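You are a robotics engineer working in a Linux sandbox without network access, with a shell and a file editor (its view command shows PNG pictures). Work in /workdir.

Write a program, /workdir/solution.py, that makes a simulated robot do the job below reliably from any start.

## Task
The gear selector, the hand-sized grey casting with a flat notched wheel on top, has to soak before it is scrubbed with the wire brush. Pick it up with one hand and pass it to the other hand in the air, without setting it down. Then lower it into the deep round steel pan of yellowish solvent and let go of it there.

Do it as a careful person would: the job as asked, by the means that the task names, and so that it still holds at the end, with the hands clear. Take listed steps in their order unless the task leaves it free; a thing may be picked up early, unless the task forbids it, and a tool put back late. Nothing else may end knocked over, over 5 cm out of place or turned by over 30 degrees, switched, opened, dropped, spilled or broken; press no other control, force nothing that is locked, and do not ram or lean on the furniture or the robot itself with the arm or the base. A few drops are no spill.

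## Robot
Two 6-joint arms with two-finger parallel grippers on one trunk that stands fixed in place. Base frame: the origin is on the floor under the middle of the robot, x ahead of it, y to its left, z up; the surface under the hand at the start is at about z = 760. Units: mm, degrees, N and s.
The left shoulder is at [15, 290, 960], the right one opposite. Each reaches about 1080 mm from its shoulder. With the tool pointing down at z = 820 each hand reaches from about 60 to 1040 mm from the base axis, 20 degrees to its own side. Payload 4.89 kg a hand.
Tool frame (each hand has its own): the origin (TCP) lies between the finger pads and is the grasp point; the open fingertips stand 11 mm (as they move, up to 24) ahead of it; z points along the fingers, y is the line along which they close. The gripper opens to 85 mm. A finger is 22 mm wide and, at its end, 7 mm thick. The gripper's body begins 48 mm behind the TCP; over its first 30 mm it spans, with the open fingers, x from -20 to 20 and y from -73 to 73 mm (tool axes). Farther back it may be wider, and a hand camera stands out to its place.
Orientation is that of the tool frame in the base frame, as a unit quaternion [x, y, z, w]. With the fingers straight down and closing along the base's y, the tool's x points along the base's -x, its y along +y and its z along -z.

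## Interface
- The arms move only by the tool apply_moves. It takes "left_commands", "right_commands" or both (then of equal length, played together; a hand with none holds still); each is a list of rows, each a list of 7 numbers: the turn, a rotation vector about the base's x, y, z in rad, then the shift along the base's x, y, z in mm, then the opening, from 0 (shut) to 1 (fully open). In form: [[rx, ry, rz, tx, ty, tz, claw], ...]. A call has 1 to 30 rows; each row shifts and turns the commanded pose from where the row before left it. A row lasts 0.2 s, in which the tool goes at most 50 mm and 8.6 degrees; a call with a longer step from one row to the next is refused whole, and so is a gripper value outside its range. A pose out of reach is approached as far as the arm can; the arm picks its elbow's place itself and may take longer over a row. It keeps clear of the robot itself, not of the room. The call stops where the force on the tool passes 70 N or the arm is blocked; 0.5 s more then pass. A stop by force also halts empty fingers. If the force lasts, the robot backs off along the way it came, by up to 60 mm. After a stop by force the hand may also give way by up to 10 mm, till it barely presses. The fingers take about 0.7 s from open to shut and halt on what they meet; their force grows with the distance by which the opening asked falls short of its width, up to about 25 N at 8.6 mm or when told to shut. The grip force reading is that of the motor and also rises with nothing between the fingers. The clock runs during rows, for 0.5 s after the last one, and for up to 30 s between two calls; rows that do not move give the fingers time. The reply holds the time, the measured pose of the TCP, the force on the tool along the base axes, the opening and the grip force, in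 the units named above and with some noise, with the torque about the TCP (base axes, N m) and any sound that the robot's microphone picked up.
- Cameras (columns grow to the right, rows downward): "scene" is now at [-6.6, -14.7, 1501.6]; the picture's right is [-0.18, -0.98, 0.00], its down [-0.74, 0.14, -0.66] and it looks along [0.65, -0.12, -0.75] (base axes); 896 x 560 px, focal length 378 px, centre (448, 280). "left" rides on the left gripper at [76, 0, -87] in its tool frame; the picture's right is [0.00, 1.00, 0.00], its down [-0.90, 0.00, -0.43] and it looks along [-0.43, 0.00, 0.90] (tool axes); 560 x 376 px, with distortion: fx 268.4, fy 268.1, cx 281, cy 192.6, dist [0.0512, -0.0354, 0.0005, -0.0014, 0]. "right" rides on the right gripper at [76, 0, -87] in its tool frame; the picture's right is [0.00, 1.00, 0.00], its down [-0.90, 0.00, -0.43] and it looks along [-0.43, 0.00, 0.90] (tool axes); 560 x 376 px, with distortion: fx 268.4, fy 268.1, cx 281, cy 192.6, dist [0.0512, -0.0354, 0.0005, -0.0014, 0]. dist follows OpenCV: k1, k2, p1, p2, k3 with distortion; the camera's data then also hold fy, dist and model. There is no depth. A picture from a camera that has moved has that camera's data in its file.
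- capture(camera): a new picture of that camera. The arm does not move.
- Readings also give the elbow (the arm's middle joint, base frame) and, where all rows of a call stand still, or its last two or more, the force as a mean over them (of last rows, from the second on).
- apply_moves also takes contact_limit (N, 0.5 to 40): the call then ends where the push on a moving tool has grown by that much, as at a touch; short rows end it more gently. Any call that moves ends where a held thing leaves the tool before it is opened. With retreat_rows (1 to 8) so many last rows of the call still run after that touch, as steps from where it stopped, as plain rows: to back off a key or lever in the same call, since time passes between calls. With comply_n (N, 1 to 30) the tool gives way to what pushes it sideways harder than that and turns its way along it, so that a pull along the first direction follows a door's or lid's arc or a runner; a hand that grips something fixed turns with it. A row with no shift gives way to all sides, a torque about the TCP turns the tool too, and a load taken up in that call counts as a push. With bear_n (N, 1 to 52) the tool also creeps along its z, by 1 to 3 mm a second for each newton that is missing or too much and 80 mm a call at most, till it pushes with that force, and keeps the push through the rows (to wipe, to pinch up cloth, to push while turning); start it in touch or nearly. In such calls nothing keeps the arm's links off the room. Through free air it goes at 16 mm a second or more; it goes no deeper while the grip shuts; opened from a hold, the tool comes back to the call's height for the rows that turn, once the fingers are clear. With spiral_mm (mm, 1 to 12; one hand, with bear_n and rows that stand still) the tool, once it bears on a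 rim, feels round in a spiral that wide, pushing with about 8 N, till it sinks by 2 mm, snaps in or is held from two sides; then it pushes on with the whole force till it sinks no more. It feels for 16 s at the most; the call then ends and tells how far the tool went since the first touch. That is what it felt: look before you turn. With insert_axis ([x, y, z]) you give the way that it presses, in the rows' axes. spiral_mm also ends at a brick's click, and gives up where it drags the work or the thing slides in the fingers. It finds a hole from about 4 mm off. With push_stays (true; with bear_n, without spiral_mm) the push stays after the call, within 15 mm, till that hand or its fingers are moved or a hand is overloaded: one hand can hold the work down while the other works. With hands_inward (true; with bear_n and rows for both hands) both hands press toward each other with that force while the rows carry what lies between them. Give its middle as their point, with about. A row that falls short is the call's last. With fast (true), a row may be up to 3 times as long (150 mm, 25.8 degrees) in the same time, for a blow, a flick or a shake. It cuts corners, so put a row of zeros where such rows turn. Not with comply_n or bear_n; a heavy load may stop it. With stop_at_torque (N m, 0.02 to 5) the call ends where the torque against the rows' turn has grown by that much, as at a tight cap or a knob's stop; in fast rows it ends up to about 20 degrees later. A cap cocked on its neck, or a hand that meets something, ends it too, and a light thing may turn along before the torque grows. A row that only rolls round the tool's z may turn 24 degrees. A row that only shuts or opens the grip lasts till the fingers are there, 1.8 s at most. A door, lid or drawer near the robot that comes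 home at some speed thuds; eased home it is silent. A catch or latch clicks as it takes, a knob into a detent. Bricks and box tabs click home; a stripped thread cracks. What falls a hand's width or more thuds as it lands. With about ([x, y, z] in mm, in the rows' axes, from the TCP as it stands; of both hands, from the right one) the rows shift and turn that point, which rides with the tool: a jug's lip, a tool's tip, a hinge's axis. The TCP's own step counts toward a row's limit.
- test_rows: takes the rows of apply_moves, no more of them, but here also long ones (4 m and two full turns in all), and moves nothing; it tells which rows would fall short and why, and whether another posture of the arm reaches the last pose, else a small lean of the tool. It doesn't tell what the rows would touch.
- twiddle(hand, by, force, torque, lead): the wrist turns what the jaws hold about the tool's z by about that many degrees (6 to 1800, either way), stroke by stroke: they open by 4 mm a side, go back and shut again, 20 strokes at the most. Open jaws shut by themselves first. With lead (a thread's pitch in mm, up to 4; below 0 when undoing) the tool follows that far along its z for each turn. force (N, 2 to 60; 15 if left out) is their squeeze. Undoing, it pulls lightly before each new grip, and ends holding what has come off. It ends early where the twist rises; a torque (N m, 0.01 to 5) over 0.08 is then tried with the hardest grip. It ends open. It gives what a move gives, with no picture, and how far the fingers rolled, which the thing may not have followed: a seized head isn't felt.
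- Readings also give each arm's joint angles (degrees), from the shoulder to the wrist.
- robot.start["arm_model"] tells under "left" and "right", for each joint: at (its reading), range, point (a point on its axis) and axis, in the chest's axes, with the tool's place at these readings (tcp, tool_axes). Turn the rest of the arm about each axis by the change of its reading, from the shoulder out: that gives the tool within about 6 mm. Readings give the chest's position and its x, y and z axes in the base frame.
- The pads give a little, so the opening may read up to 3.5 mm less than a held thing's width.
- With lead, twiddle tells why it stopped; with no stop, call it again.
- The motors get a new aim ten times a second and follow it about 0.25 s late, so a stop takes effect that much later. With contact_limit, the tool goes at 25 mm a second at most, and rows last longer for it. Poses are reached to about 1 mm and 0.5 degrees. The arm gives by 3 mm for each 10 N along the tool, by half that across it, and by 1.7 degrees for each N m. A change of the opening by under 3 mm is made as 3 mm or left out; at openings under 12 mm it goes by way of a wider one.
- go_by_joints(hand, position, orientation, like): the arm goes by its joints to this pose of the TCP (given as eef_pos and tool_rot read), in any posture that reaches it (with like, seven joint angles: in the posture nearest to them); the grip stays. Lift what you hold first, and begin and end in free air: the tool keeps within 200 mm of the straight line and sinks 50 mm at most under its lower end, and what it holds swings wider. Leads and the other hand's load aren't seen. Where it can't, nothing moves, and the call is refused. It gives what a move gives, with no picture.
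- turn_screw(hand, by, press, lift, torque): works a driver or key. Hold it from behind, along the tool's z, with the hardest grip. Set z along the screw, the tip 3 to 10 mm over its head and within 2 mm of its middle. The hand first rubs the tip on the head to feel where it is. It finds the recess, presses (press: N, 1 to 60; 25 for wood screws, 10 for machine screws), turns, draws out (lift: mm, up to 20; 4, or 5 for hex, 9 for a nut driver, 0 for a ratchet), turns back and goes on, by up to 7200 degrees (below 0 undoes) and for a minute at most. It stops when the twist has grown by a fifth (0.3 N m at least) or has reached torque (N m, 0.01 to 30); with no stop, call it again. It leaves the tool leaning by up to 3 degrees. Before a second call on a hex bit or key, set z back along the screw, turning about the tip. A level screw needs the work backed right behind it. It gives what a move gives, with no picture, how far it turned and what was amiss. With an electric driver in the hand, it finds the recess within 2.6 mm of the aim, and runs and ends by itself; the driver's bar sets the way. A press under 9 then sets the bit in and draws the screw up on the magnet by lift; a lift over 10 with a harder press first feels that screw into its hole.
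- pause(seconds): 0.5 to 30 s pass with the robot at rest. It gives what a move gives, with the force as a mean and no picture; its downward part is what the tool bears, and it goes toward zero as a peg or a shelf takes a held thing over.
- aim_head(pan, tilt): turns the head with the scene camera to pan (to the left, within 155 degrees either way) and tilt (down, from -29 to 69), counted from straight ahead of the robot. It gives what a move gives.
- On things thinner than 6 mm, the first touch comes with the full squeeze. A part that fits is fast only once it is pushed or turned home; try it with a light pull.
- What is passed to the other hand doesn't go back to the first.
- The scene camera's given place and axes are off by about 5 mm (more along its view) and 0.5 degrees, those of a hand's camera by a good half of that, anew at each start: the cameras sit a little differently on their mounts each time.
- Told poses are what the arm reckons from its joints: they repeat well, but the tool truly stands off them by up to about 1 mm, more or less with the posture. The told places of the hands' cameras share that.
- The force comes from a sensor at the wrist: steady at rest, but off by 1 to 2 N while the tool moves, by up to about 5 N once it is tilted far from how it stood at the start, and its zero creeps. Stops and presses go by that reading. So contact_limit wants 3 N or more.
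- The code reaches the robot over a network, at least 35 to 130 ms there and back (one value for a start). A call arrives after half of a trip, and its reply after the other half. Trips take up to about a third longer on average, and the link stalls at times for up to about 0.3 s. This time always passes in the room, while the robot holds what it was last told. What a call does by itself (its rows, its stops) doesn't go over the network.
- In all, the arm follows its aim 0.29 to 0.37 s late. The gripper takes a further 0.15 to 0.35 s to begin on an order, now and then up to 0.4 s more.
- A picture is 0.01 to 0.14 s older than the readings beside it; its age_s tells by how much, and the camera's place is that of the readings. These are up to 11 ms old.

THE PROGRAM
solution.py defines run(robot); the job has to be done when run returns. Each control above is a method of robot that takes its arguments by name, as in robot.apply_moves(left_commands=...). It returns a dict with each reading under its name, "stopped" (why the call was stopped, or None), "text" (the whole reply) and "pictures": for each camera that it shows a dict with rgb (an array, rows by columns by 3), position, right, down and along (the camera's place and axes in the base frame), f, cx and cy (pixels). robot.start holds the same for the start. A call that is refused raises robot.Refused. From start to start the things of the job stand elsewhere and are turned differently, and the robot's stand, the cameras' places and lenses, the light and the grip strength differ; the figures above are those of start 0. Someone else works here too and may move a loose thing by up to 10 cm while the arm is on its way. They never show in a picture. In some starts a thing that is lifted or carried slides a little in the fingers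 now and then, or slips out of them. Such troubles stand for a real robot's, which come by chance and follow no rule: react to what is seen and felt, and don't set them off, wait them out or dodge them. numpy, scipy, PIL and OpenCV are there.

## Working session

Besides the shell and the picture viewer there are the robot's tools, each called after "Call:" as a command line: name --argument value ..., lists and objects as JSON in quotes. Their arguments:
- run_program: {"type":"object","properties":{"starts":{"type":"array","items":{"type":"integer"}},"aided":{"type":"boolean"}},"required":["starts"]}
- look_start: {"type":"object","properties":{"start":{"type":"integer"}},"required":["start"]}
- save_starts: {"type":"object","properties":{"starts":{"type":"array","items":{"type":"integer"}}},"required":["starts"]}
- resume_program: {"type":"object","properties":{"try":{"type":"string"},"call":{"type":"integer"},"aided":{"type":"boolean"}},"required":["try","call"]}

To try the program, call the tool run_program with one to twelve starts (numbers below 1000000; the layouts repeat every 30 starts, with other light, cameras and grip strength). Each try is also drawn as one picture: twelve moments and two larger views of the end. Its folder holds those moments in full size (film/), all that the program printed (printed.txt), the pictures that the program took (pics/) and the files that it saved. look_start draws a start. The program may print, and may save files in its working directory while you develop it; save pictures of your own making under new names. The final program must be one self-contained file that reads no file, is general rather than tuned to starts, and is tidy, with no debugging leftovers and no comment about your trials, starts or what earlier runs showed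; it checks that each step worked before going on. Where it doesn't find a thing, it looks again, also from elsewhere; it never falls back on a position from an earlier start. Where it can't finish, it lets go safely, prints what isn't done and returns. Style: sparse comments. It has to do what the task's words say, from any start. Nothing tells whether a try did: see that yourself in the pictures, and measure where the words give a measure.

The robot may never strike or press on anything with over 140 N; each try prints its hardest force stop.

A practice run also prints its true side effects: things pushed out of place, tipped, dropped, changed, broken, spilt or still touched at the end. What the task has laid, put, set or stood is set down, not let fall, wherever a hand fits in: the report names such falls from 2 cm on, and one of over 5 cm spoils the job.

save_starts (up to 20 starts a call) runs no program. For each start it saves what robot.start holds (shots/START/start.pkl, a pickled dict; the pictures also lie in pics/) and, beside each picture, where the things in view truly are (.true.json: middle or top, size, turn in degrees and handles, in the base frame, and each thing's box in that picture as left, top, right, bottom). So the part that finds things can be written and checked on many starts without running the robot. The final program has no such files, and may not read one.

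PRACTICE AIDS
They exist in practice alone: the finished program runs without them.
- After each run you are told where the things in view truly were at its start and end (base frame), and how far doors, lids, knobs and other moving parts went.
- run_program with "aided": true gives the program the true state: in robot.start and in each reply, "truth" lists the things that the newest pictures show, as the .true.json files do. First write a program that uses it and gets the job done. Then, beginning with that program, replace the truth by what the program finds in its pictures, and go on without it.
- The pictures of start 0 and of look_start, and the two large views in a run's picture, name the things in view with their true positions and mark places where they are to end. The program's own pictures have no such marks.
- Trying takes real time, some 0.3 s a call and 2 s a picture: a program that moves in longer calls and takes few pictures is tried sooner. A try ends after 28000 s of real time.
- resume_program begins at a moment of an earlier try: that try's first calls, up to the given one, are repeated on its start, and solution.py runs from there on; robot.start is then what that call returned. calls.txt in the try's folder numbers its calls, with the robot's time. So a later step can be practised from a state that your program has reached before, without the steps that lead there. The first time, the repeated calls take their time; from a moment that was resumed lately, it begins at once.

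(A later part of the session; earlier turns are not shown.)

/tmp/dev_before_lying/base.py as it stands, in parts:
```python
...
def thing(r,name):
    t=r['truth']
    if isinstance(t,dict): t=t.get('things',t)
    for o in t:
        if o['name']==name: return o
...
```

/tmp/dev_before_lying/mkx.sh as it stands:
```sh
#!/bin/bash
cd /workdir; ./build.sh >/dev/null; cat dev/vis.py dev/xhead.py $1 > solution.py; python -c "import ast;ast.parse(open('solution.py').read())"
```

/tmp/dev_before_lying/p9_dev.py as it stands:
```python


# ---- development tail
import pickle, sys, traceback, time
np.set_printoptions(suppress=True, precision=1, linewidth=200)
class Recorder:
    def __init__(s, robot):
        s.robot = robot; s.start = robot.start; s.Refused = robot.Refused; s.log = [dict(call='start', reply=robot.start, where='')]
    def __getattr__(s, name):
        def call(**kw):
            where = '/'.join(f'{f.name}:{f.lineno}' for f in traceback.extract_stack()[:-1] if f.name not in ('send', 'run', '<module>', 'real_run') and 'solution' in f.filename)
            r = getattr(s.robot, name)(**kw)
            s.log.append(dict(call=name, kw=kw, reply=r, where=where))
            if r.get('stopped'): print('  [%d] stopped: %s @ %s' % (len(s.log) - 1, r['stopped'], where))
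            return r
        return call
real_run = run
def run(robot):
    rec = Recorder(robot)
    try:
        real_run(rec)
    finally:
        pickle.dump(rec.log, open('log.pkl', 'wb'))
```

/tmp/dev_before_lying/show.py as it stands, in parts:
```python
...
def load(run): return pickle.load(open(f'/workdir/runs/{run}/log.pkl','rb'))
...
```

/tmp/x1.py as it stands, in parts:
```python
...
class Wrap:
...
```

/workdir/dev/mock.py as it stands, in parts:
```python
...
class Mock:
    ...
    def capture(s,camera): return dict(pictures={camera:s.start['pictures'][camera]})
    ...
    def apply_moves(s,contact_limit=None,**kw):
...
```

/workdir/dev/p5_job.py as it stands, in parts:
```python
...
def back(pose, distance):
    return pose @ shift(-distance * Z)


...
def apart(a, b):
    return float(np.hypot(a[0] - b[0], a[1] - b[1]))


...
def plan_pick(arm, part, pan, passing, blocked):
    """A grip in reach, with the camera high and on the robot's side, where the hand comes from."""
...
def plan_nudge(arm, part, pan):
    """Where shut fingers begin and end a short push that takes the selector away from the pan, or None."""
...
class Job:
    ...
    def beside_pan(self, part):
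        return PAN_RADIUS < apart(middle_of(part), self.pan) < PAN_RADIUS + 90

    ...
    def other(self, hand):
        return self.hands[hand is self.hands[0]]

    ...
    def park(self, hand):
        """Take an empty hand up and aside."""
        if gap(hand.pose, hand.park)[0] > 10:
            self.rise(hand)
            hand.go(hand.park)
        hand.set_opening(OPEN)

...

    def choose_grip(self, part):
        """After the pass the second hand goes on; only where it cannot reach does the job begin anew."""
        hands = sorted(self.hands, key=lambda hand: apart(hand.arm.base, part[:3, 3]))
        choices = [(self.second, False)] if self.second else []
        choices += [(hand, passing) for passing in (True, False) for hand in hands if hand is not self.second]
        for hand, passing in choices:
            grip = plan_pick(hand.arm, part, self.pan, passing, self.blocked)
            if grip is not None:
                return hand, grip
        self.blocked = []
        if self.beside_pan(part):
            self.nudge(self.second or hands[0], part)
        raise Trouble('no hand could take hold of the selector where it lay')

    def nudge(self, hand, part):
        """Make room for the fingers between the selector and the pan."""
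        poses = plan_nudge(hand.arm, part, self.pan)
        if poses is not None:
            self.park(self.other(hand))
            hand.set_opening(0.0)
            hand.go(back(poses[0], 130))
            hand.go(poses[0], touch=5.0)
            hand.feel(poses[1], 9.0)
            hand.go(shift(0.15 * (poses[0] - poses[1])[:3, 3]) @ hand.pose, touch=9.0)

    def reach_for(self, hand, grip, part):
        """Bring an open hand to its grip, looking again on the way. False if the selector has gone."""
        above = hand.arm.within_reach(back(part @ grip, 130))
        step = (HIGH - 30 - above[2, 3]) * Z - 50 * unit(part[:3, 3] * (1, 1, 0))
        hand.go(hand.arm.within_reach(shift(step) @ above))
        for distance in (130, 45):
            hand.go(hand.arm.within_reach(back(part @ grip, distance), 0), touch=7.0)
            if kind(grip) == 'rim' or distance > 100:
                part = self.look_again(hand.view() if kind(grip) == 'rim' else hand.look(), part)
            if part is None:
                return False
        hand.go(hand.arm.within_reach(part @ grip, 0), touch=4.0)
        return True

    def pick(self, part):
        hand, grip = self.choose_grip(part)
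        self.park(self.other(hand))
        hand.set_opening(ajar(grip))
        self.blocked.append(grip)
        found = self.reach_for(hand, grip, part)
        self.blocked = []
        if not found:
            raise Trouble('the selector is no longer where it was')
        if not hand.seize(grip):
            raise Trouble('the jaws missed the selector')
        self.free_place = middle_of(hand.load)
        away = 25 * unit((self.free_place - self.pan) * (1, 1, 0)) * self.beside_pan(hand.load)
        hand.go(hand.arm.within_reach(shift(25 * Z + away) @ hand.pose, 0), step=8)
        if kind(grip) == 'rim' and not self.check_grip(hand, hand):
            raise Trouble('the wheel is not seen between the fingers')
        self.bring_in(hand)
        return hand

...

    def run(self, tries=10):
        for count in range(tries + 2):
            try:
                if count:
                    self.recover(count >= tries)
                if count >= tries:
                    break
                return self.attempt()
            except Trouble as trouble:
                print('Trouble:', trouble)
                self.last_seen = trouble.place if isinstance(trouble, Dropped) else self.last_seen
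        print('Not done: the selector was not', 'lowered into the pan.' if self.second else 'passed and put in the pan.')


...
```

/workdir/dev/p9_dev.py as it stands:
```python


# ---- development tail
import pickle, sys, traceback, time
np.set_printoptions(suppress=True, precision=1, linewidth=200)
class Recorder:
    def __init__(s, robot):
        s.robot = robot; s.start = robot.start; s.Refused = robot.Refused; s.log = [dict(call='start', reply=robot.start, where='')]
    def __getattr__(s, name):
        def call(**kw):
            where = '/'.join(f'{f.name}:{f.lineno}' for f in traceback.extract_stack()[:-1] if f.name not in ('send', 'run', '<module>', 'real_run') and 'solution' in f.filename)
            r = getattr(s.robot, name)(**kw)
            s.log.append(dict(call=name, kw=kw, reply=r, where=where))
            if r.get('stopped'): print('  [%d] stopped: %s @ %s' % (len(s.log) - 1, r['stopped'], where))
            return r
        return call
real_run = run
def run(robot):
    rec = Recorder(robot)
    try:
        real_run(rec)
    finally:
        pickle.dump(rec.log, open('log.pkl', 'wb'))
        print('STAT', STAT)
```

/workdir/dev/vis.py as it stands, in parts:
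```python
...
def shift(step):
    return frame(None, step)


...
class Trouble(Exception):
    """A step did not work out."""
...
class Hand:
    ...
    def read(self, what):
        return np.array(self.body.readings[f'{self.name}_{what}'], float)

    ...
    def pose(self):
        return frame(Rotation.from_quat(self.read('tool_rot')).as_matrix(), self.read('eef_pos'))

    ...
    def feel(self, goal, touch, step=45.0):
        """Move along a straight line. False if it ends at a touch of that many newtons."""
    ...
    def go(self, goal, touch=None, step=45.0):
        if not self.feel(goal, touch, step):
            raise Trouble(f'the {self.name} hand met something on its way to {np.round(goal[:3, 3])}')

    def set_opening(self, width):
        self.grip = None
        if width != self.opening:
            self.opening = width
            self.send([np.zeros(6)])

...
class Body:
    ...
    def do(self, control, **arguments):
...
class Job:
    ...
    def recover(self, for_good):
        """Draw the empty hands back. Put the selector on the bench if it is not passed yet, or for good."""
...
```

View /workdir/runs/018_start1/film.png

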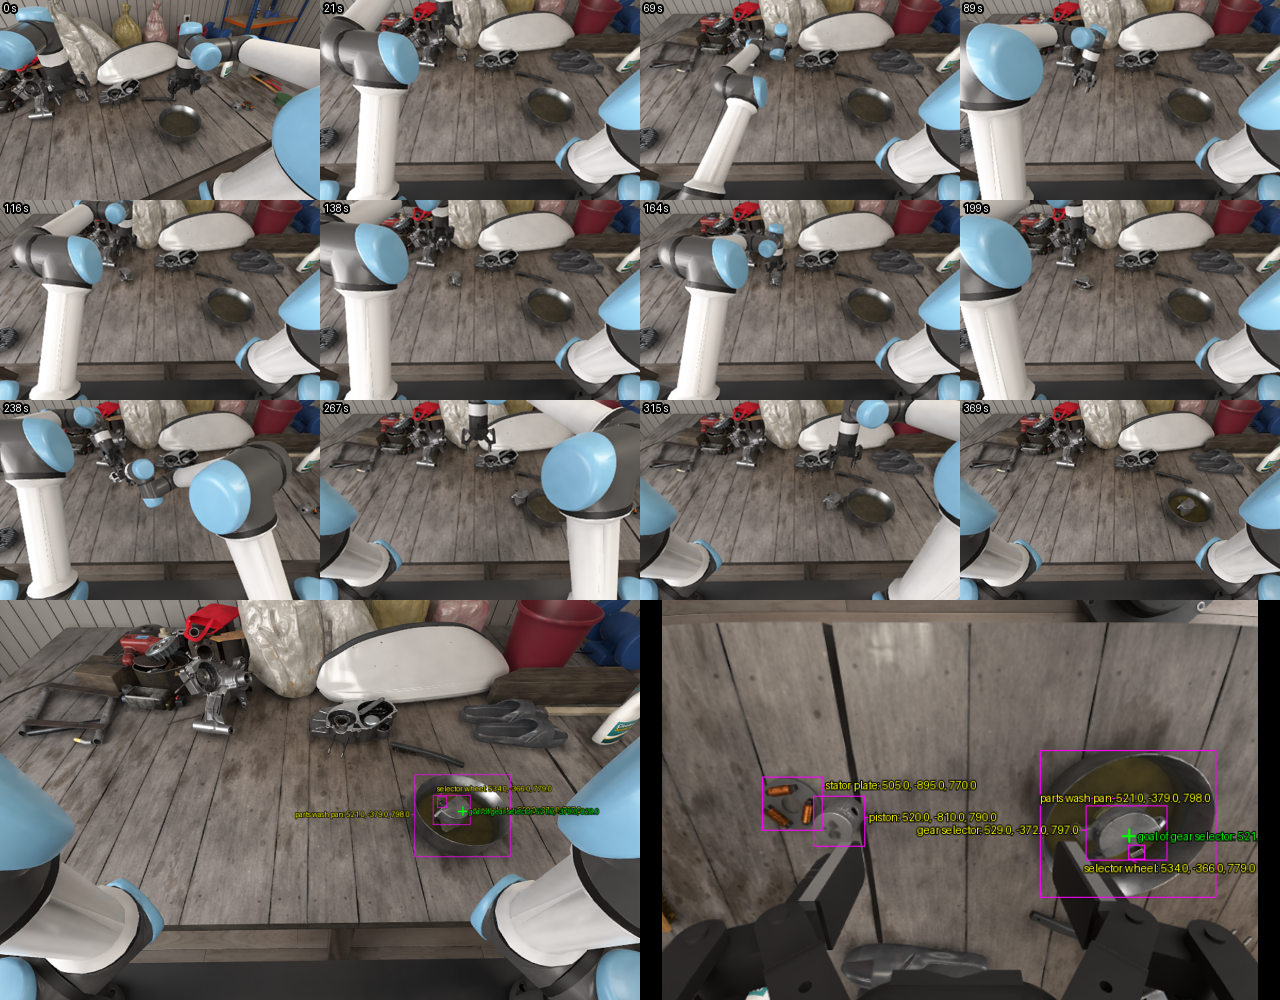

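```bash
cd /workdir && python dev/show.py 018_start1 | cut -c1-200
```

```text
  0 266.9 start                                     
  1 268.7 apply_m verlook:951/go:724/feel:716/do:768 r [ 606.  -22. 1080.] w85.2 F[1.5, 0.1, -0.4]
  2   0.0 capture :952/look:749/view:741/picture:779 right part [ 611. -248.  822.] tilt 174
  3 274.8 apply_m verlook:951/go:724/feel:716/do:768 r [ 614. -248. 1034.] w85.2 F[0.1, 0.6, -0.1]
  4   0.0 capture :952/look:749/view:741/picture:779 right part [ 611. -248.  822.] tilt 174
  5 281.0 apply_m /nudge:1009/set_opening:731/do:768 r [ 614. -248. 1034.] w0.0 F[-0.1, 0.8, 0.0]
  6 283.3 apply_m /nudge:1010/go:724/feel:716/do:768 r [ 662. -316.  935.] w0.0 F[0.8, 0.6, 0.3]
  7 289.2 apply_m /nudge:1011/go:724/feel:716/do:768 r [ 662. -316.  805.] w0.0 F[1.2, 0.4, 0.2]
  8 292.7 apply_m ip:1001/nudge:1012/feel:716/do:768 r [ 622. -258.  806.] w0.0 F[2.6, -1.6, 1.5]
  9 294.0 apply_m /nudge:1013/go:724/feel:716/do:768 r [ 628. -267.  805.] w0.0 F[0.6, 0.9, 0.4]
 10 295.3 apply_m ecover:1162/set_opening:731/do:768 r [ 628. -267.  805.] w14.9 F[0.4, 0.9, 0.8]
 11 298.8 apply_m recover:1163/feel:716/do:768       r [ 628. -266.  875.] w14.9 F[0.4, 0.1, -0.5]
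 12 305.7 apply_m 49/rise:937/go:724/feel:716/do:768 r [ 628. -266. 1030.] w14.9 F[0.7, 0.1, -0.5]
 13 307.4 apply_m verlook:950/set_opening:731/do:768 r [ 628. -266. 1030.] w85.2 F[0.9, 0.3, -0.4]
 14 309.8 apply_m verlook:951/go:724/feel:716/do:768 r [ 613. -246. 1080.] w85.2 F[1.2, -0.2, -0.6]
 15   0.0 capture :952/look:749/view:741/picture:779 right part [ 580. -198.  822.] tilt 174
 16 315.2 apply_m verlook:951/go:724/feel:716/do:768 r [ 582. -199. 1036.] w85.2 F[1.3, -0.6, -0.1]
 17   0.0 capture :952/look:749/view:741/picture:779 right part [ 580. -198.  822.] tilt 174
 18 316.8 apply_m 5/pick:1032/set_opening:731/do:768 r [ 582. -199. 1036.] w70.3 F[1.2, -0.6, 0.1]
 19 319.8 apply_m ch_for:1019/go:724/feel:716/do:768 r [ 521. -195. 1049.] w70.3 F[1.4, 1.0, 0.3]
 20 324.7 apply_m ch_for:1021/go:724/feel:716/do:768 r [ 568. -210.  956.] w70.3 F[1.1, -0.2, 0.8]
 21   0.0 capture 1023/look:749/view:741/picture:779 right part [ 580. -198.  822.] tilt 174
 22 329.0 apply_m ch_for:1021/go:724/feel:716/do:768 r [ 572. -206.  871.] w70.3 F[0.3, -0.1, 1.0]
 23 331.6 apply_m ch_for:1026/go:724/feel:716/do:768 r [ 576. -203.  826.] w70.3 F[0.1, -0.3, 0.6]
 24 333.1 apply_m 8/seize:735/set_opening:731/do:768 r [ 576. -203.  825.] w54.0 F[0.3, -0.4, 0.7]
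 25 335.4 apply_m 5/pick:1042/go:724/feel:716/do:768 r [ 583. -179.  850.] w54.0 F[1.7, -0.3, -4.5]
 26 339.2 apply_m ing_in:1053/go:724/feel:716/do:768 r [ 583. -179.  926.] w54.0 F[0.5, -0.5, -4.3]
 27 342.4 apply_m /hover:1102/go:724/feel:716/do:768 r [ 518. -378.  964.] w54.0 F[0.6, 0.6, -4.5]
 28   0.0 capture 1103/look:749/view:741/picture:779 right part [ 523. -372.  961.] tilt 175 r: [ 1.9  7.5 -4.1] z[ 0.04 -0.    1.  ]
 29 347.5 apply_m pt:1148/lower:1112/feel:716/do:768 r [ 518. -377.  859.] w54.0 F[0.9, 0.3, -4.1]
 30 350.6 apply_m pt:1148/lower:1112/feel:716/do:768 r [ 522. -377.  834.] w54.0 F[0.9, 0.4, -3.0]
 31 351.9 apply_m let_go:1128/set_opening:731/do:768 r [ 521. -377.  834.] w70.3 F[1.1, 0.8, 0.8]
 32 355.5 apply_m let_go:1129/go:724/feel:716/do:768 r [ 515. -377.  906.] w70.3 F[1.0, 0.2, -0.4]
 33 361.2 apply_m 49/rise:937/go:724/feel:716/do:768 r [ 514. -377. 1029.] w70.3 F[0.4, 0.3, -0.3]
 34 362.5 apply_m verlook:950/set_opening:731/do:768 r [ 515. -377. 1029.] w85.2 F[0.5, 0.7, -0.5]
 35 365.6 apply_m verlook:951/go:724/feel:716/do:768 r [ 551. -379. 1040.] w85.2 F[0.7, -0.1, -0.5]
 36   0.0 capture :952/look:749/view:741/picture:779 right part [ 528. -372.  826.] tilt 174
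 37 368.9 apply_m 39/park:943/go:724/feel:716/do:768 r [ 380. -621. 1100.] w85.2 F[1.8, 1.1, 0.5]
```

```bash
cd /workdir && python dev/show.py 017_start11 | grep -n -i "hover\|lower" | cut -c1-200;  python dev/show.py 017_start4 | grep -i "hover\|lower" | cut -c1-200; cat runs/017_start11/printed.txt runs/017_start4/printed.txt | cut -c1-200
```

```text
52: 51 132.9 apply_m /hover:1060/go:716/feel:708/do:760 r [512. -39. 965.] w55.1 F[-1.2, 0.9, -2.9]
54: 53 138.4 apply_m pt:1106/lower:1070/feel:708/do:760 r [511. -38. 848.] w55.1 F[-1.7, 1.2, -3.2]
55: 54 141.5 apply_m pt:1106/lower:1070/feel:708/do:760 r [491. -37. 830.] w55.1 F[-2.0, 1.1, -1.8]
 51 121.1 apply_m /hover:1060/go:716/feel:708/do:760 r [523. -93. 962.] w55.1 F[0.4, -0.8, -6.0]
 52 123.4 apply_m /hover:1060/go:716/feel:708/do:760 r [ 518. -122.  968.] w55.1 F[-0.1, 0.7, -4.8]
 54 128.8 apply_m pt:1106/lower:1070/feel:708/do:760 r [ 517. -122.  852.] w55.1 F[0.2, 0.0, -4.6]
 55 132.3 apply_m pt:1106/lower:1070/feel:708/do:760 r [ 500. -140.  830.] w55.1 F[0.3, -0.4, -4.2]
  [20] stopped: stopped in row 7 (left hand): the held thing left the tool; the commanded pose is now the measured one @ attempt:1105/hand_over:1033/present:1027/go:716/feel:708/do:760
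Trouble: the selector slipped out of the left hand
  [54] stopped: stopped in row 13 (right hand): the force on the tool changed by as much as was asked; the commanded pose now lies on the row's line, as far along as the tool got @ attempt:1106/lower:
  [56] stopped: stopped in row 2 (right hand): the force on the tool changed by as much as was asked; the commanded pose now lies on the row's line, as far along as the tool got @ attempt:1108/let_go:
STAT [[0.73, 0.29, 0.24, 0.3, 0.27], 0.7120490670204163, 0.5950409173965454, 0.31833333333333336]
  [19] stopped: stopped in row 3 (left hand): the held thing left the tool; the commanded pose is now the measured one @ attempt:1103/pick:1003/bring_in:1011/go:716/feel:708/do:760
Trouble: the selector slipped out of the left hand
  [55] stopped: stopped in row 15 (right hand): the force on the tool changed by as much as was asked; the commanded pose now lies on the row's line, as far along as the tool got @ attempt:1106/lower:
STAT [0.30944444444444447]
```

```bash
cd /workdir && python - <<'E'
import sys;sys.path.insert(0,'/workdir/dev')
from show import *
L=load('017_start11');print(thing(L[52]['reply']['truth'],'parts wash pan'))
E
cat dev/xwrap.py dev/p9_dev.py > /tmp/x1.py; cat >> /tmp/x1.py <<'E'
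def real_run(robot):
    job=Job(robot); r=job.hands[1]
    t=robot.capture(camera='right')['truth']
    job.pan=np.array([*thing(t,'parts wash pan')['centre'][:2],836.]); job.second=r; job.last_seen=r.pose[:3,3]; job.free_place=np.array([660.,200,900])
    robot.apply_moves(right_commands=[[0,0,0,0,0,0,1.0]]); job.body.do('pause',seconds=1)
    job.recover(False)
    job.run()
run0=run
def run(robot): run0(Wrap(robot))
E
dev/mkx.sh /tmp/x1.py
```

```text
{'name': 'parts wash pan', 'centre': [499.0, -22.0, 798.0], 'size': [240.0, 234.0, 76.0], 'yaw': 104.0, 'tilt': 0, 'foot_top_z': [760.0, 836.0]}
```

Call:
resume_program --try "017_start11" --call 52 --aided true

```text
start 11: the program ran to its end; ended at 212 s after 33 calls; force stops 0; side effects: selector was dropped, not set down; gear selector was let fall 14 cm into its place; picture: runs/019_start11/film.png
truly, at the start (base frame, mm): gear selector middle [778.0, 133.0, 788.0], turned 88.0 degrees; parts wash pan middle [499.0, -22.0, 798.0], turned 104.0 degrees; selector wheel middle [784.0, 133.0, 807.0], turned to 0.0 degrees (shut -36.0, open 36.0); roller lever middle [763.0, 90.0, 814.0], turned to 0.1 degrees (shut 0.0, open 18.0); wire brush middle [744.0, -364.0, 775.0], turned 68.0 degrees
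truly, at the end (base frame, mm): gear selector middle [496.0, -40.0, 792.0], turned 117.0 degrees; parts wash pan middle [499.0, -24.0, 798.0], turned 104.0 degrees; spark plug middle [300.0, 750.0, 810.0], turned -70.0 degrees; cylinder head middle [300.0, 750.0, 782.0], turned -70.0 degrees; piston middle [470.0, -810.0, 790.0], turned -60.0 degrees; stator plate middle [455.0, -895.0, 770.0], turned -80.0 degrees
truly, parts that move: selector wheel turns from -36 (shut) to 36 (open) degrees: 0 at the start, 0 to 0 on the way, 0 at the end; roller lever turns from 0 (shut) to 18 (open) degrees: 0.1 at the start, 0.1 to 0.1 on the way, 0.1 at the end; lever roller turns from 0 (shut) to 360 (open) degrees: 13.9 at the start, 13.9 to 21.5 on the way, 21.4 at the end
  [22] stopped: stopped in row 13 (right hand): the force on the tool changed by as much as was asked; the commanded pose now lies on the row's line, as far along as the tool got @ attempt:1148/lower:1112/feel:716/do:768
  [24] stopped: stopped in row 2 (right hand): the force on the tool changed by as much as was asked; the commanded pose now lies on the row's line, as far along as the tool got @ attempt:1150/let_go:1124/feel:716/do:768
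STAT [[0.88, 0.88, 0.37, 0.21, 0.36], 0.8670737743377686, 0.8664113080247919, 0.3211111111111111]
```

View /workdir/runs/019_start11/film.png

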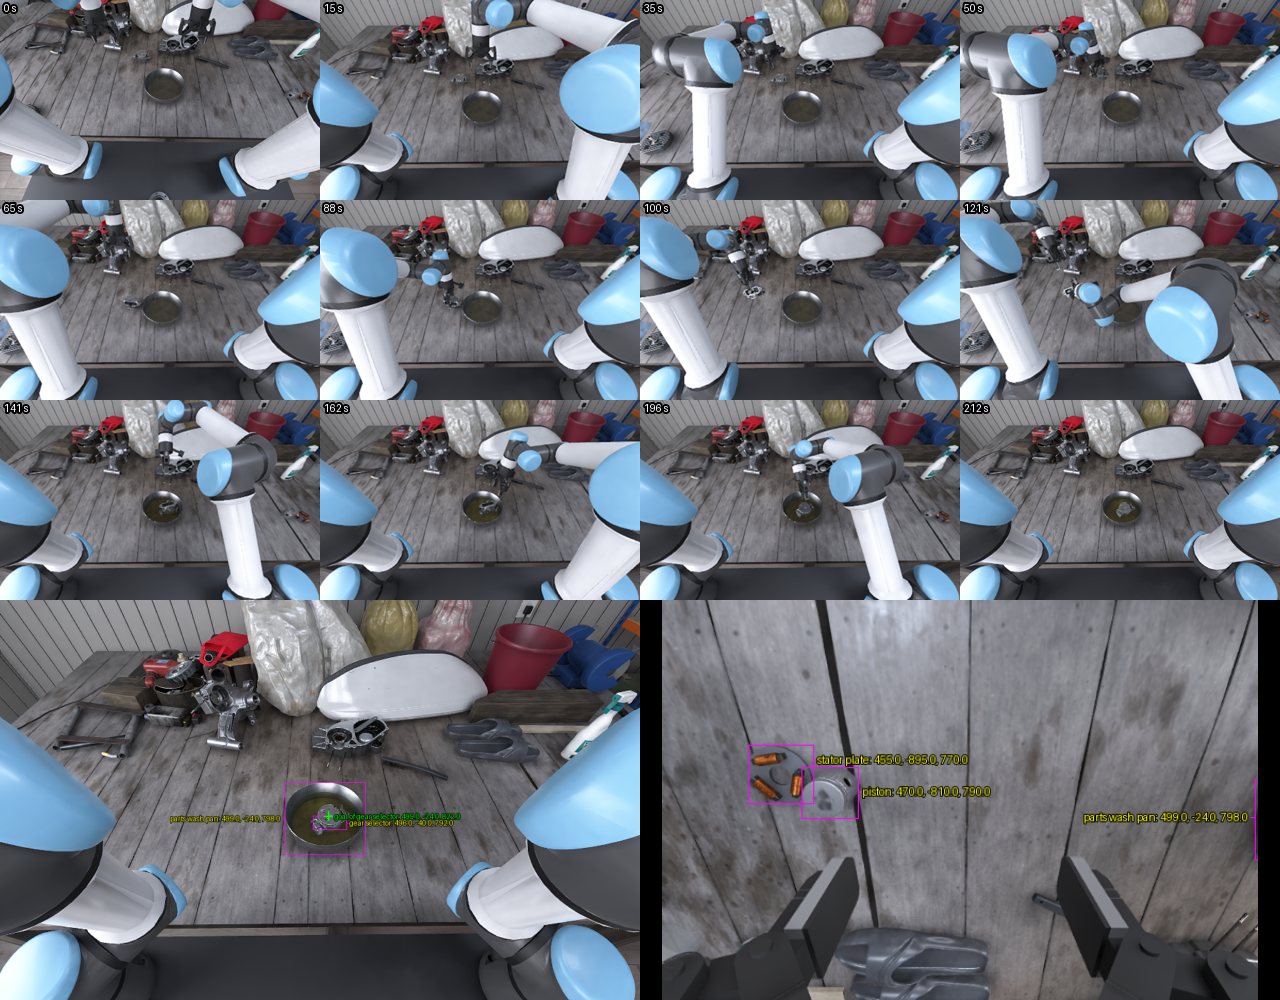

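```bash
cd /workdir && python dev/show.py 019_start11 | cut -c1-200
```

```text
  0 133.0 start                                     
  1   0.0 capture                                    right part [510. -28. 925.] tilt 45 r: [-26.8 -16.5  26.8] z[0.61 0.79 0.02]
  2 134.7 apply_m                                    r [512. -39. 965.] w84.7 F[-1.9, 0.7, 1.7]
  3 136.3 pause   do:768                             l [ 380.  621. 1100.] w85.1 F[-0.61, -0.33, -0.01] r [512. -39. 965.] w84.7 F[-1.77, 0.78, 1.7]
  4 139.8 apply_m recover:1163/feel:716/do:768       r [ 562.  -39. 1013.] w84.7 F[-1.7, 0.6, 1.3]
  5 141.1 apply_m 49/rise:937/go:724/feel:716/do:768 r [ 562.  -39. 1030.] w84.7 F[-1.5, 0.7, 1.0]
  6 145.8 apply_m verlook:951/go:724/feel:716/do:768 r [ 513.  -38. 1080.] w84.7 F[0.3, 0.8, -0.4]
  7   0.0 capture :952/look:749/view:741/picture:779 right part [535. -56. 798.] tilt 84
  8 151.1 apply_m verlook:951/go:724/feel:716/do:768 r [ 509.  -60. 1035.] w84.7 F[0.2, 0.4, -0.1]
  9   0.0 capture :952/look:749/view:741/picture:779 right part [535. -56. 798.] tilt 84
 10 152.6 apply_m 5/pick:1032/set_opening:731/do:768 r [ 509.  -60. 1035.] w69.9 F[0.3, 0.5, -0.1]
 11 156.3 apply_m ch_for:1019/go:724/feel:716/do:768 r [ 483. -101. 1049.] w69.9 F[-0.7, 1.6, -0.4]
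 12 161.6 apply_m ch_for:1021/go:724/feel:716/do:768 r [ 534. -107.  945.] w69.9 F[-0.6, 0.8, -0.6]
 13   0.0 capture 1023/look:749/view:741/picture:779 right part [535. -56. 798.] tilt 84
 14 165.8 apply_m ch_for:1021/go:724/feel:716/do:768 r [519. -84. 866.] w69.9 F[-0.8, 0.8, -0.3]
 15 168.3 apply_m ch_for:1026/go:724/feel:716/do:768 r [513. -75. 822.] w69.9 F[-0.3, 1.1, -0.3]
 16 169.5 apply_m 8/seize:735/set_opening:731/do:768 r [513. -75. 823.] w55.9 F[-1.1, 1.3, 1.3]
 17 171.4 apply_m 5/pick:1042/go:724/feel:716/do:768 r [514. -75. 846.] w55.1 F[-0.4, 1.3, -5.5]
 18 174.9 apply_m ing_in:1053/go:724/feel:716/do:768 r [513. -75. 919.] w55.1 F[-0.4, 0.9, -5.2]
 19 178.4 apply_m /hover:1102/go:724/feel:716/do:768 r [509. -45. 958.] w55.1 F[-0.5, 0.1, -2.4]
 20   0.0 capture 1103/look:749/view:741/picture:779 right part [507. -38. 921.] tilt 41 r: [-13.2 -22.9  28. ] z[ 0.23  0.97 -0.03]
 21 183.8 apply_m pt:1148/lower:1112/feel:716/do:768 r [508. -44. 844.] w55.1 F[-0.6, 0.5, -1.9]
 22 187.0 apply_m pt:1148/lower:1112/feel:716/do:768 r [487. -50. 824.] w55.1 F[-0.7, 0.1, -2.2]
 23 188.2 apply_m let_go:1123/set_opening:731/do:768 r [488. -50. 824.] w63.3 F[-0.4, 0.8, 1.5]
 24 189.6 apply_m t:1150/let_go:1124/feel:716/do:768 r [488. -50. 817.] w62.9 F[-0.6, 0.1, 1.1]
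 25 191.0 apply_m let_go:1125/set_opening:731/do:768 r [487. -49. 817.] w85.1 F[-0.1, -0.1, 0.5]
 26 192.1 apply_m let_go:1126/go:724/feel:716/do:768 r [488. -49. 822.] w85.1 F[-0.2, -0.2, 0.8]
 27 195.5 apply_m let_go:1129/go:724/feel:716/do:768 r [529. -39. 876.] w84.7 F[-1.3, 0.2, 1.8]
 28 202.3 apply_m 49/rise:937/go:724/feel:716/do:768 r [ 529.  -38. 1030.] w84.7 F[-0.4, 0.4, 0.8]
 29 206.6 apply_m verlook:951/go:724/feel:716/do:768 r [ 530.  -22. 1039.] w84.7 F[0.3, 0.0, -0.2]
 30   0.0 capture :952/look:749/view:741/picture:779 right part [498. -40. 764.] tilt 0
 31 211.8 apply_m 39/park:943/go:724/feel:716/do:768 r [ 380. -620. 1101.] w84.7 F[0.4, 0.3, -0.5]
```

```bash
cd /workdir && python - <<'E'
p='dev/p5_job.py';s=open(p).read()
a=s.index("    def choose_grip");b=s.index("    def reach_for")
s=s[:a]+'''    def choose_grip(self, part):
        """After the pass the second hand goes on; only where it cannot reach does the job begin anew."""
        hands = sorted(self.hands, key=lambda hand: apart(hand.arm.base, part[:3, 3]))
        choices = [(self.second, False)] if self.second else []
        choices += [(hand, passing) for passing in (True, False) for hand in hands if hand is not self.second]
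        blocked, self.blocked = self.blocked, []
        for hand, passing in choices:
            grip = plan_pick(hand.arm, part, self.pan, passing, blocked)
            if grip is not None:
                self.blocked = blocked + [grip]
                return hand, grip
            push = plan_nudge(hand.arm, part, self.pan) if self.beside_pan(part) else None
            if push is not None:
                self.nudge(hand, *push)
                raise Trouble('the selector lay too near the pan for the fingers')
        raise Trouble('no hand can take hold of the selector where it lies')

    def nudge(self, hand, start, end):
        self.park(self.other(hand))
        hand.set_opening(0.0)
        hand.go(back(start, 130))
        hand.go(start, touch=5.0)
        hand.feel(end, 9.0)
        hand.go(shift(0.15 * (start - end)[:3, 3]) @ hand.pose, touch=9.0)

'''+s[b:]
s=s.replace("        self.blocked.append(grip)\n","")
s=s.replace("def run(self, tries=10)","def run(self, tries=14)")
open(p,'w').write(s)
E
sed -n 50,62p runs/019_start11/calls.txt
cat dev/xwrap.py dev/p9_dev.py > /tmp/x1.py; cat >> /tmp/x1.py <<'E'
def real_run(robot):
    job=Job(robot); r=job.hands[1]
    job.pan=np.array([499,-23,836.]); job.last_seen=r.pose[:3,3]; job.free_place=np.array([660.,200,900])
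    job.run()
run0=run
def run(robot): run0(Wrap(robot))
E
dev/mkx.sh /tmp/x1.py
```

```text
50 126.5 s apply_moves
51 132.9 s apply_moves
52 133.0 s capture
53 133.1 s capture
54 133.2 s capture
55 133.4 s capture
56 134.7 s apply_moves
57 136.3 s pause
58 139.8 s apply_moves
59 141.1 s apply_moves
60 145.8 s apply_moves
61 145.8 s capture
62 151.1 s apply_moves
```

Call:
resume_program --try "019_start11" --call 60 --aided true

```text
start 11: the program ran to its end; ended at 258 s after 40 calls; force stops 0; side effects: selector was dropped, not set down; selector went back to the first hand; gear selector was let fall 14 cm into its place; picture: runs/020_start11/film.png
truly, at the start (base frame, mm): gear selector middle [778.0, 133.0, 788.0], turned 88.0 degrees; parts wash pan middle [499.0, -22.0, 798.0], turned 104.0 degrees; selector wheel middle [784.0, 133.0, 807.0], turned to 0.0 degrees (shut -36.0, open 36.0); roller lever middle [763.0, 90.0, 814.0], turned to 0.1 degrees (shut 0.0, open 18.0); wire brush middle [744.0, -364.0, 775.0], turned 68.0 degrees
truly, at the end (base frame, mm): gear selector middle [499.0, -21.0, 792.0], turned -43.0 degrees; parts wash pan middle [499.0, -24.0, 798.0], turned 104.0 degrees; piston middle [470.0, -810.0, 790.0], turned -60.0 degrees; stator plate middle [455.0, -895.0, 770.0], turned -80.0 degrees
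truly, parts that move: selector wheel turns from -36 (shut) to 36 (open) degrees: 0 at the start, 0 to 0 on the way, 0 at the end; roller lever turns from 0 (shut) to 18 (open) degrees: 0.1 at the start, 0.1 to 0.1 on the way, 0.1 at the end; lever roller turns from 0 (shut) to 360 (open) degrees: 13.9 at the start, 13.9 to 21.5 on the way, 21.4 at the end
  [32] stopped: stopped in row 13 (left hand): the force on the tool changed by as much as was asked; the commanded pose now lies on the row's line, as far along as the tool got @ attempt:1147/lower:1111/feel:716/do:768
STAT [[0.87, 0.87, 0.31, 0.25, 0.39], 0.8806160092353821, 0.8750620484352112, 0.32722222222222225]
```

View /workdir/runs/020_start11/film.png

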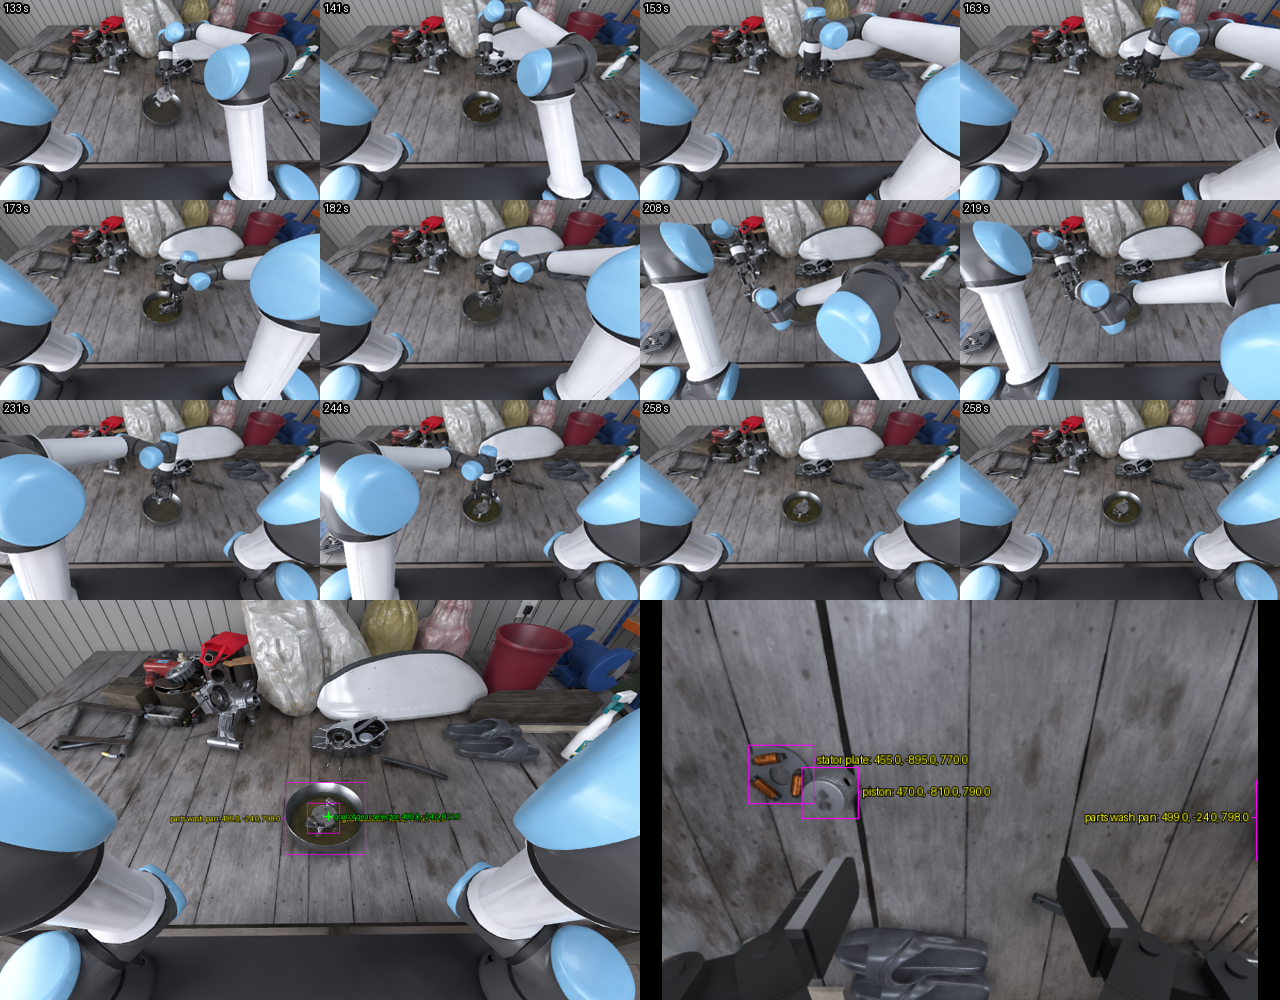

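```bash
cd /workdir && python dev/show.py 020_start11 | cut -c1-200
```

```text
  0 145.8 start                                     
  1 147.4 apply_m verlook:951/go:724/feel:716/do:768 r [ 512.  -38. 1080.] w84.7 F[-0.4, 0.8, -0.3]
  2   0.0 capture :952/look:749/view:741/picture:779 right part [535. -56. 798.] tilt 84
  3 152.9 apply_m verlook:951/go:724/feel:716/do:768 r [ 509.  -61. 1034.] w84.7 F[1.0, 0.7, -0.4]
  4   0.0 capture :952/look:749/view:741/picture:779 right part [535. -56. 798.] tilt 84
  5 159.7 apply_m 4/pick:1032/set_opening:731/do:768 r [ 509.  -61. 1034.] w69.9 F[0.7, 0.7, -0.3]
  6 163.4 apply_m ch_for:1019/go:724/feel:716/do:768 r [ 483. -103. 1050.] w69.9 F[-1.1, 1.3, -0.9]
  7 168.8 apply_m ch_for:1021/go:724/feel:716/do:768 r [ 532. -108.  945.] w69.9 F[-0.4, 0.8, -1.0]
  8   0.0 capture 1023/look:749/view:741/picture:779 right part [535. -56. 798.] tilt 84
  9 172.9 apply_m ch_for:1021/go:724/feel:716/do:768 r [518. -84. 865.] w69.9 F[-0.4, 0.8, -0.9]
 10 175.4 apply_m ch_for:1026/go:724/feel:716/do:768 r [513. -75. 822.] w69.9 F[-0.4, 1.0, -0.5]
 11 176.7 apply_m 7/seize:735/set_opening:731/do:768 r [514. -75. 822.] w55.9 F[-1.4, 0.5, 0.1]
 12 178.6 apply_m 4/pick:1041/go:724/feel:716/do:768 r [514. -74. 846.] w55.9 F[0.0, 0.9, -4.6]
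 13 182.1 apply_m ing_in:1052/go:724/feel:716/do:768 r [513. -75. 919.] w55.9 F[-0.6, 0.8, -4.8]
 14 189.9 apply_m resent:1068/go:724/feel:716/do:768 r [527. 130. 925.] w55.5 F[1.1, -0.3, -3.9]
 15 195.0 apply_m resent:1068/go:724/feel:716/do:768 r [535. 258. 930.] w55.5 F[0.2, -0.1, -4.3]
 16 198.7 apply_m resent:1069/go:724/feel:716/do:768 r [520. 247. 916.] w55.1 F[-0.2, 0.7, -5.1]
 17 202.7 apply_m d_over:1076/go:724/feel:716/do:768 l [ 657.  288. 1081.] w85.1 F[-2.0, 0.2, -0.5]
 18 204.3 apply_m d_over:1077/go:724/feel:716/do:768 l [618. 272. 977.] w85.1 F[-1.4, 0.9, -0.9]
 19   0.0 capture eck_grip:1058/view:741/picture:779 left part [528. 243. 879.] tilt 37 r: [-13.6 -22.2  28. ] z[ 0.25  0.97 -0.02]
 20 207.8 apply_m d_over:1083/go:724/feel:716/do:768 l [588. 277. 957.] w85.1 F[-1.2, 0.3, -0.7]
 21 210.7 apply_m 146/hand_over:1084/feel:716/do:768 l [551. 258. 919.] w85.1 F[-1.8, 1.0, -0.3]
 22 212.0 apply_m 4/seize:735/set_opening:731/do:768 l [552. 259. 919.] w79.5 F[0.2, 4.7, 0.0]
 23 213.2 apply_m d_over:1091/set_opening:731/do:768 r [521. 247. 916.] w69.9 F[-0.9, 0.2, -0.5]
 24 215.7 apply_m d_over:1092/go:724/feel:716/do:768 r [492. 226. 944.] w69.9 F[-0.2, 1.1, -0.8]
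 25 217.2 apply_m d_over:1094/go:724/feel:716/do:768 r [443. 192. 990.] w69.9 F[-0.1, 0.6, -0.9]
 26 219.5 apply_m 42/rise:937/go:724/feel:716/do:768 r [ 444.  193. 1029.] w69.9 F[-0.5, 1.5, -1.1]
 27 225.9 apply_m 95/park:943/go:724/feel:716/do:768 r [ 380. -620. 1100.] w69.9 F[0.8, 0.8, -0.4]
 28 227.2 apply_m 95/park:944/set_opening:731/do:768 r [ 380. -620. 1100.] w84.7 F[0.4, 0.6, -0.2]
 29 231.2 apply_m /hover:1101/go:724/feel:716/do:768 l [500. -25. 950.] w79.5 F[-0.3, 0.1, -4.1]
 30   0.0 capture 1102/look:749/view:741/picture:779 left part [501. -23. 899.] tilt 5 l: [-0.1  0.8 50.5] z[-0.15 -0.13 -0.98]
 31 236.3 apply_m pt:1147/lower:1111/feel:716/do:768 l [500. -25. 844.] w79.5 F[-0.6, 0.1, -3.8]
 32 239.6 apply_m pt:1147/lower:1111/feel:716/do:768 l [495. -24. 816.] w79.2 F[-1.0, 0.3, -3.8]
 33 240.8 apply_m let_go:1127/set_opening:731/do:768 l [495. -24. 817.] w85.1 F[0.0, -0.1, -0.3]
 34 244.4 apply_m let_go:1128/go:724/feel:716/do:768 l [504. -28. 888.] w85.1 F[-0.1, 0.4, -0.3]
 35 250.8 apply_m 49/rise:937/go:724/feel:716/do:768 l [ 504.  -27. 1030.] w85.1 F[-0.7, 0.1, 0.1]
 36 252.6 apply_m verlook:951/go:724/feel:716/do:768 l [ 529.  -23. 1040.] w85.1 F[-0.4, 0.5, 0.0]
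 37   0.0 capture :952/look:749/view:741/picture:779 left part [496. -22. 764.] tilt 0
 38 258.2 apply_m 38/park:943/go:724/feel:716/do:768 l [ 379.  620. 1101.] w85.1 F[-0.7, -0.3, -0.8]
```

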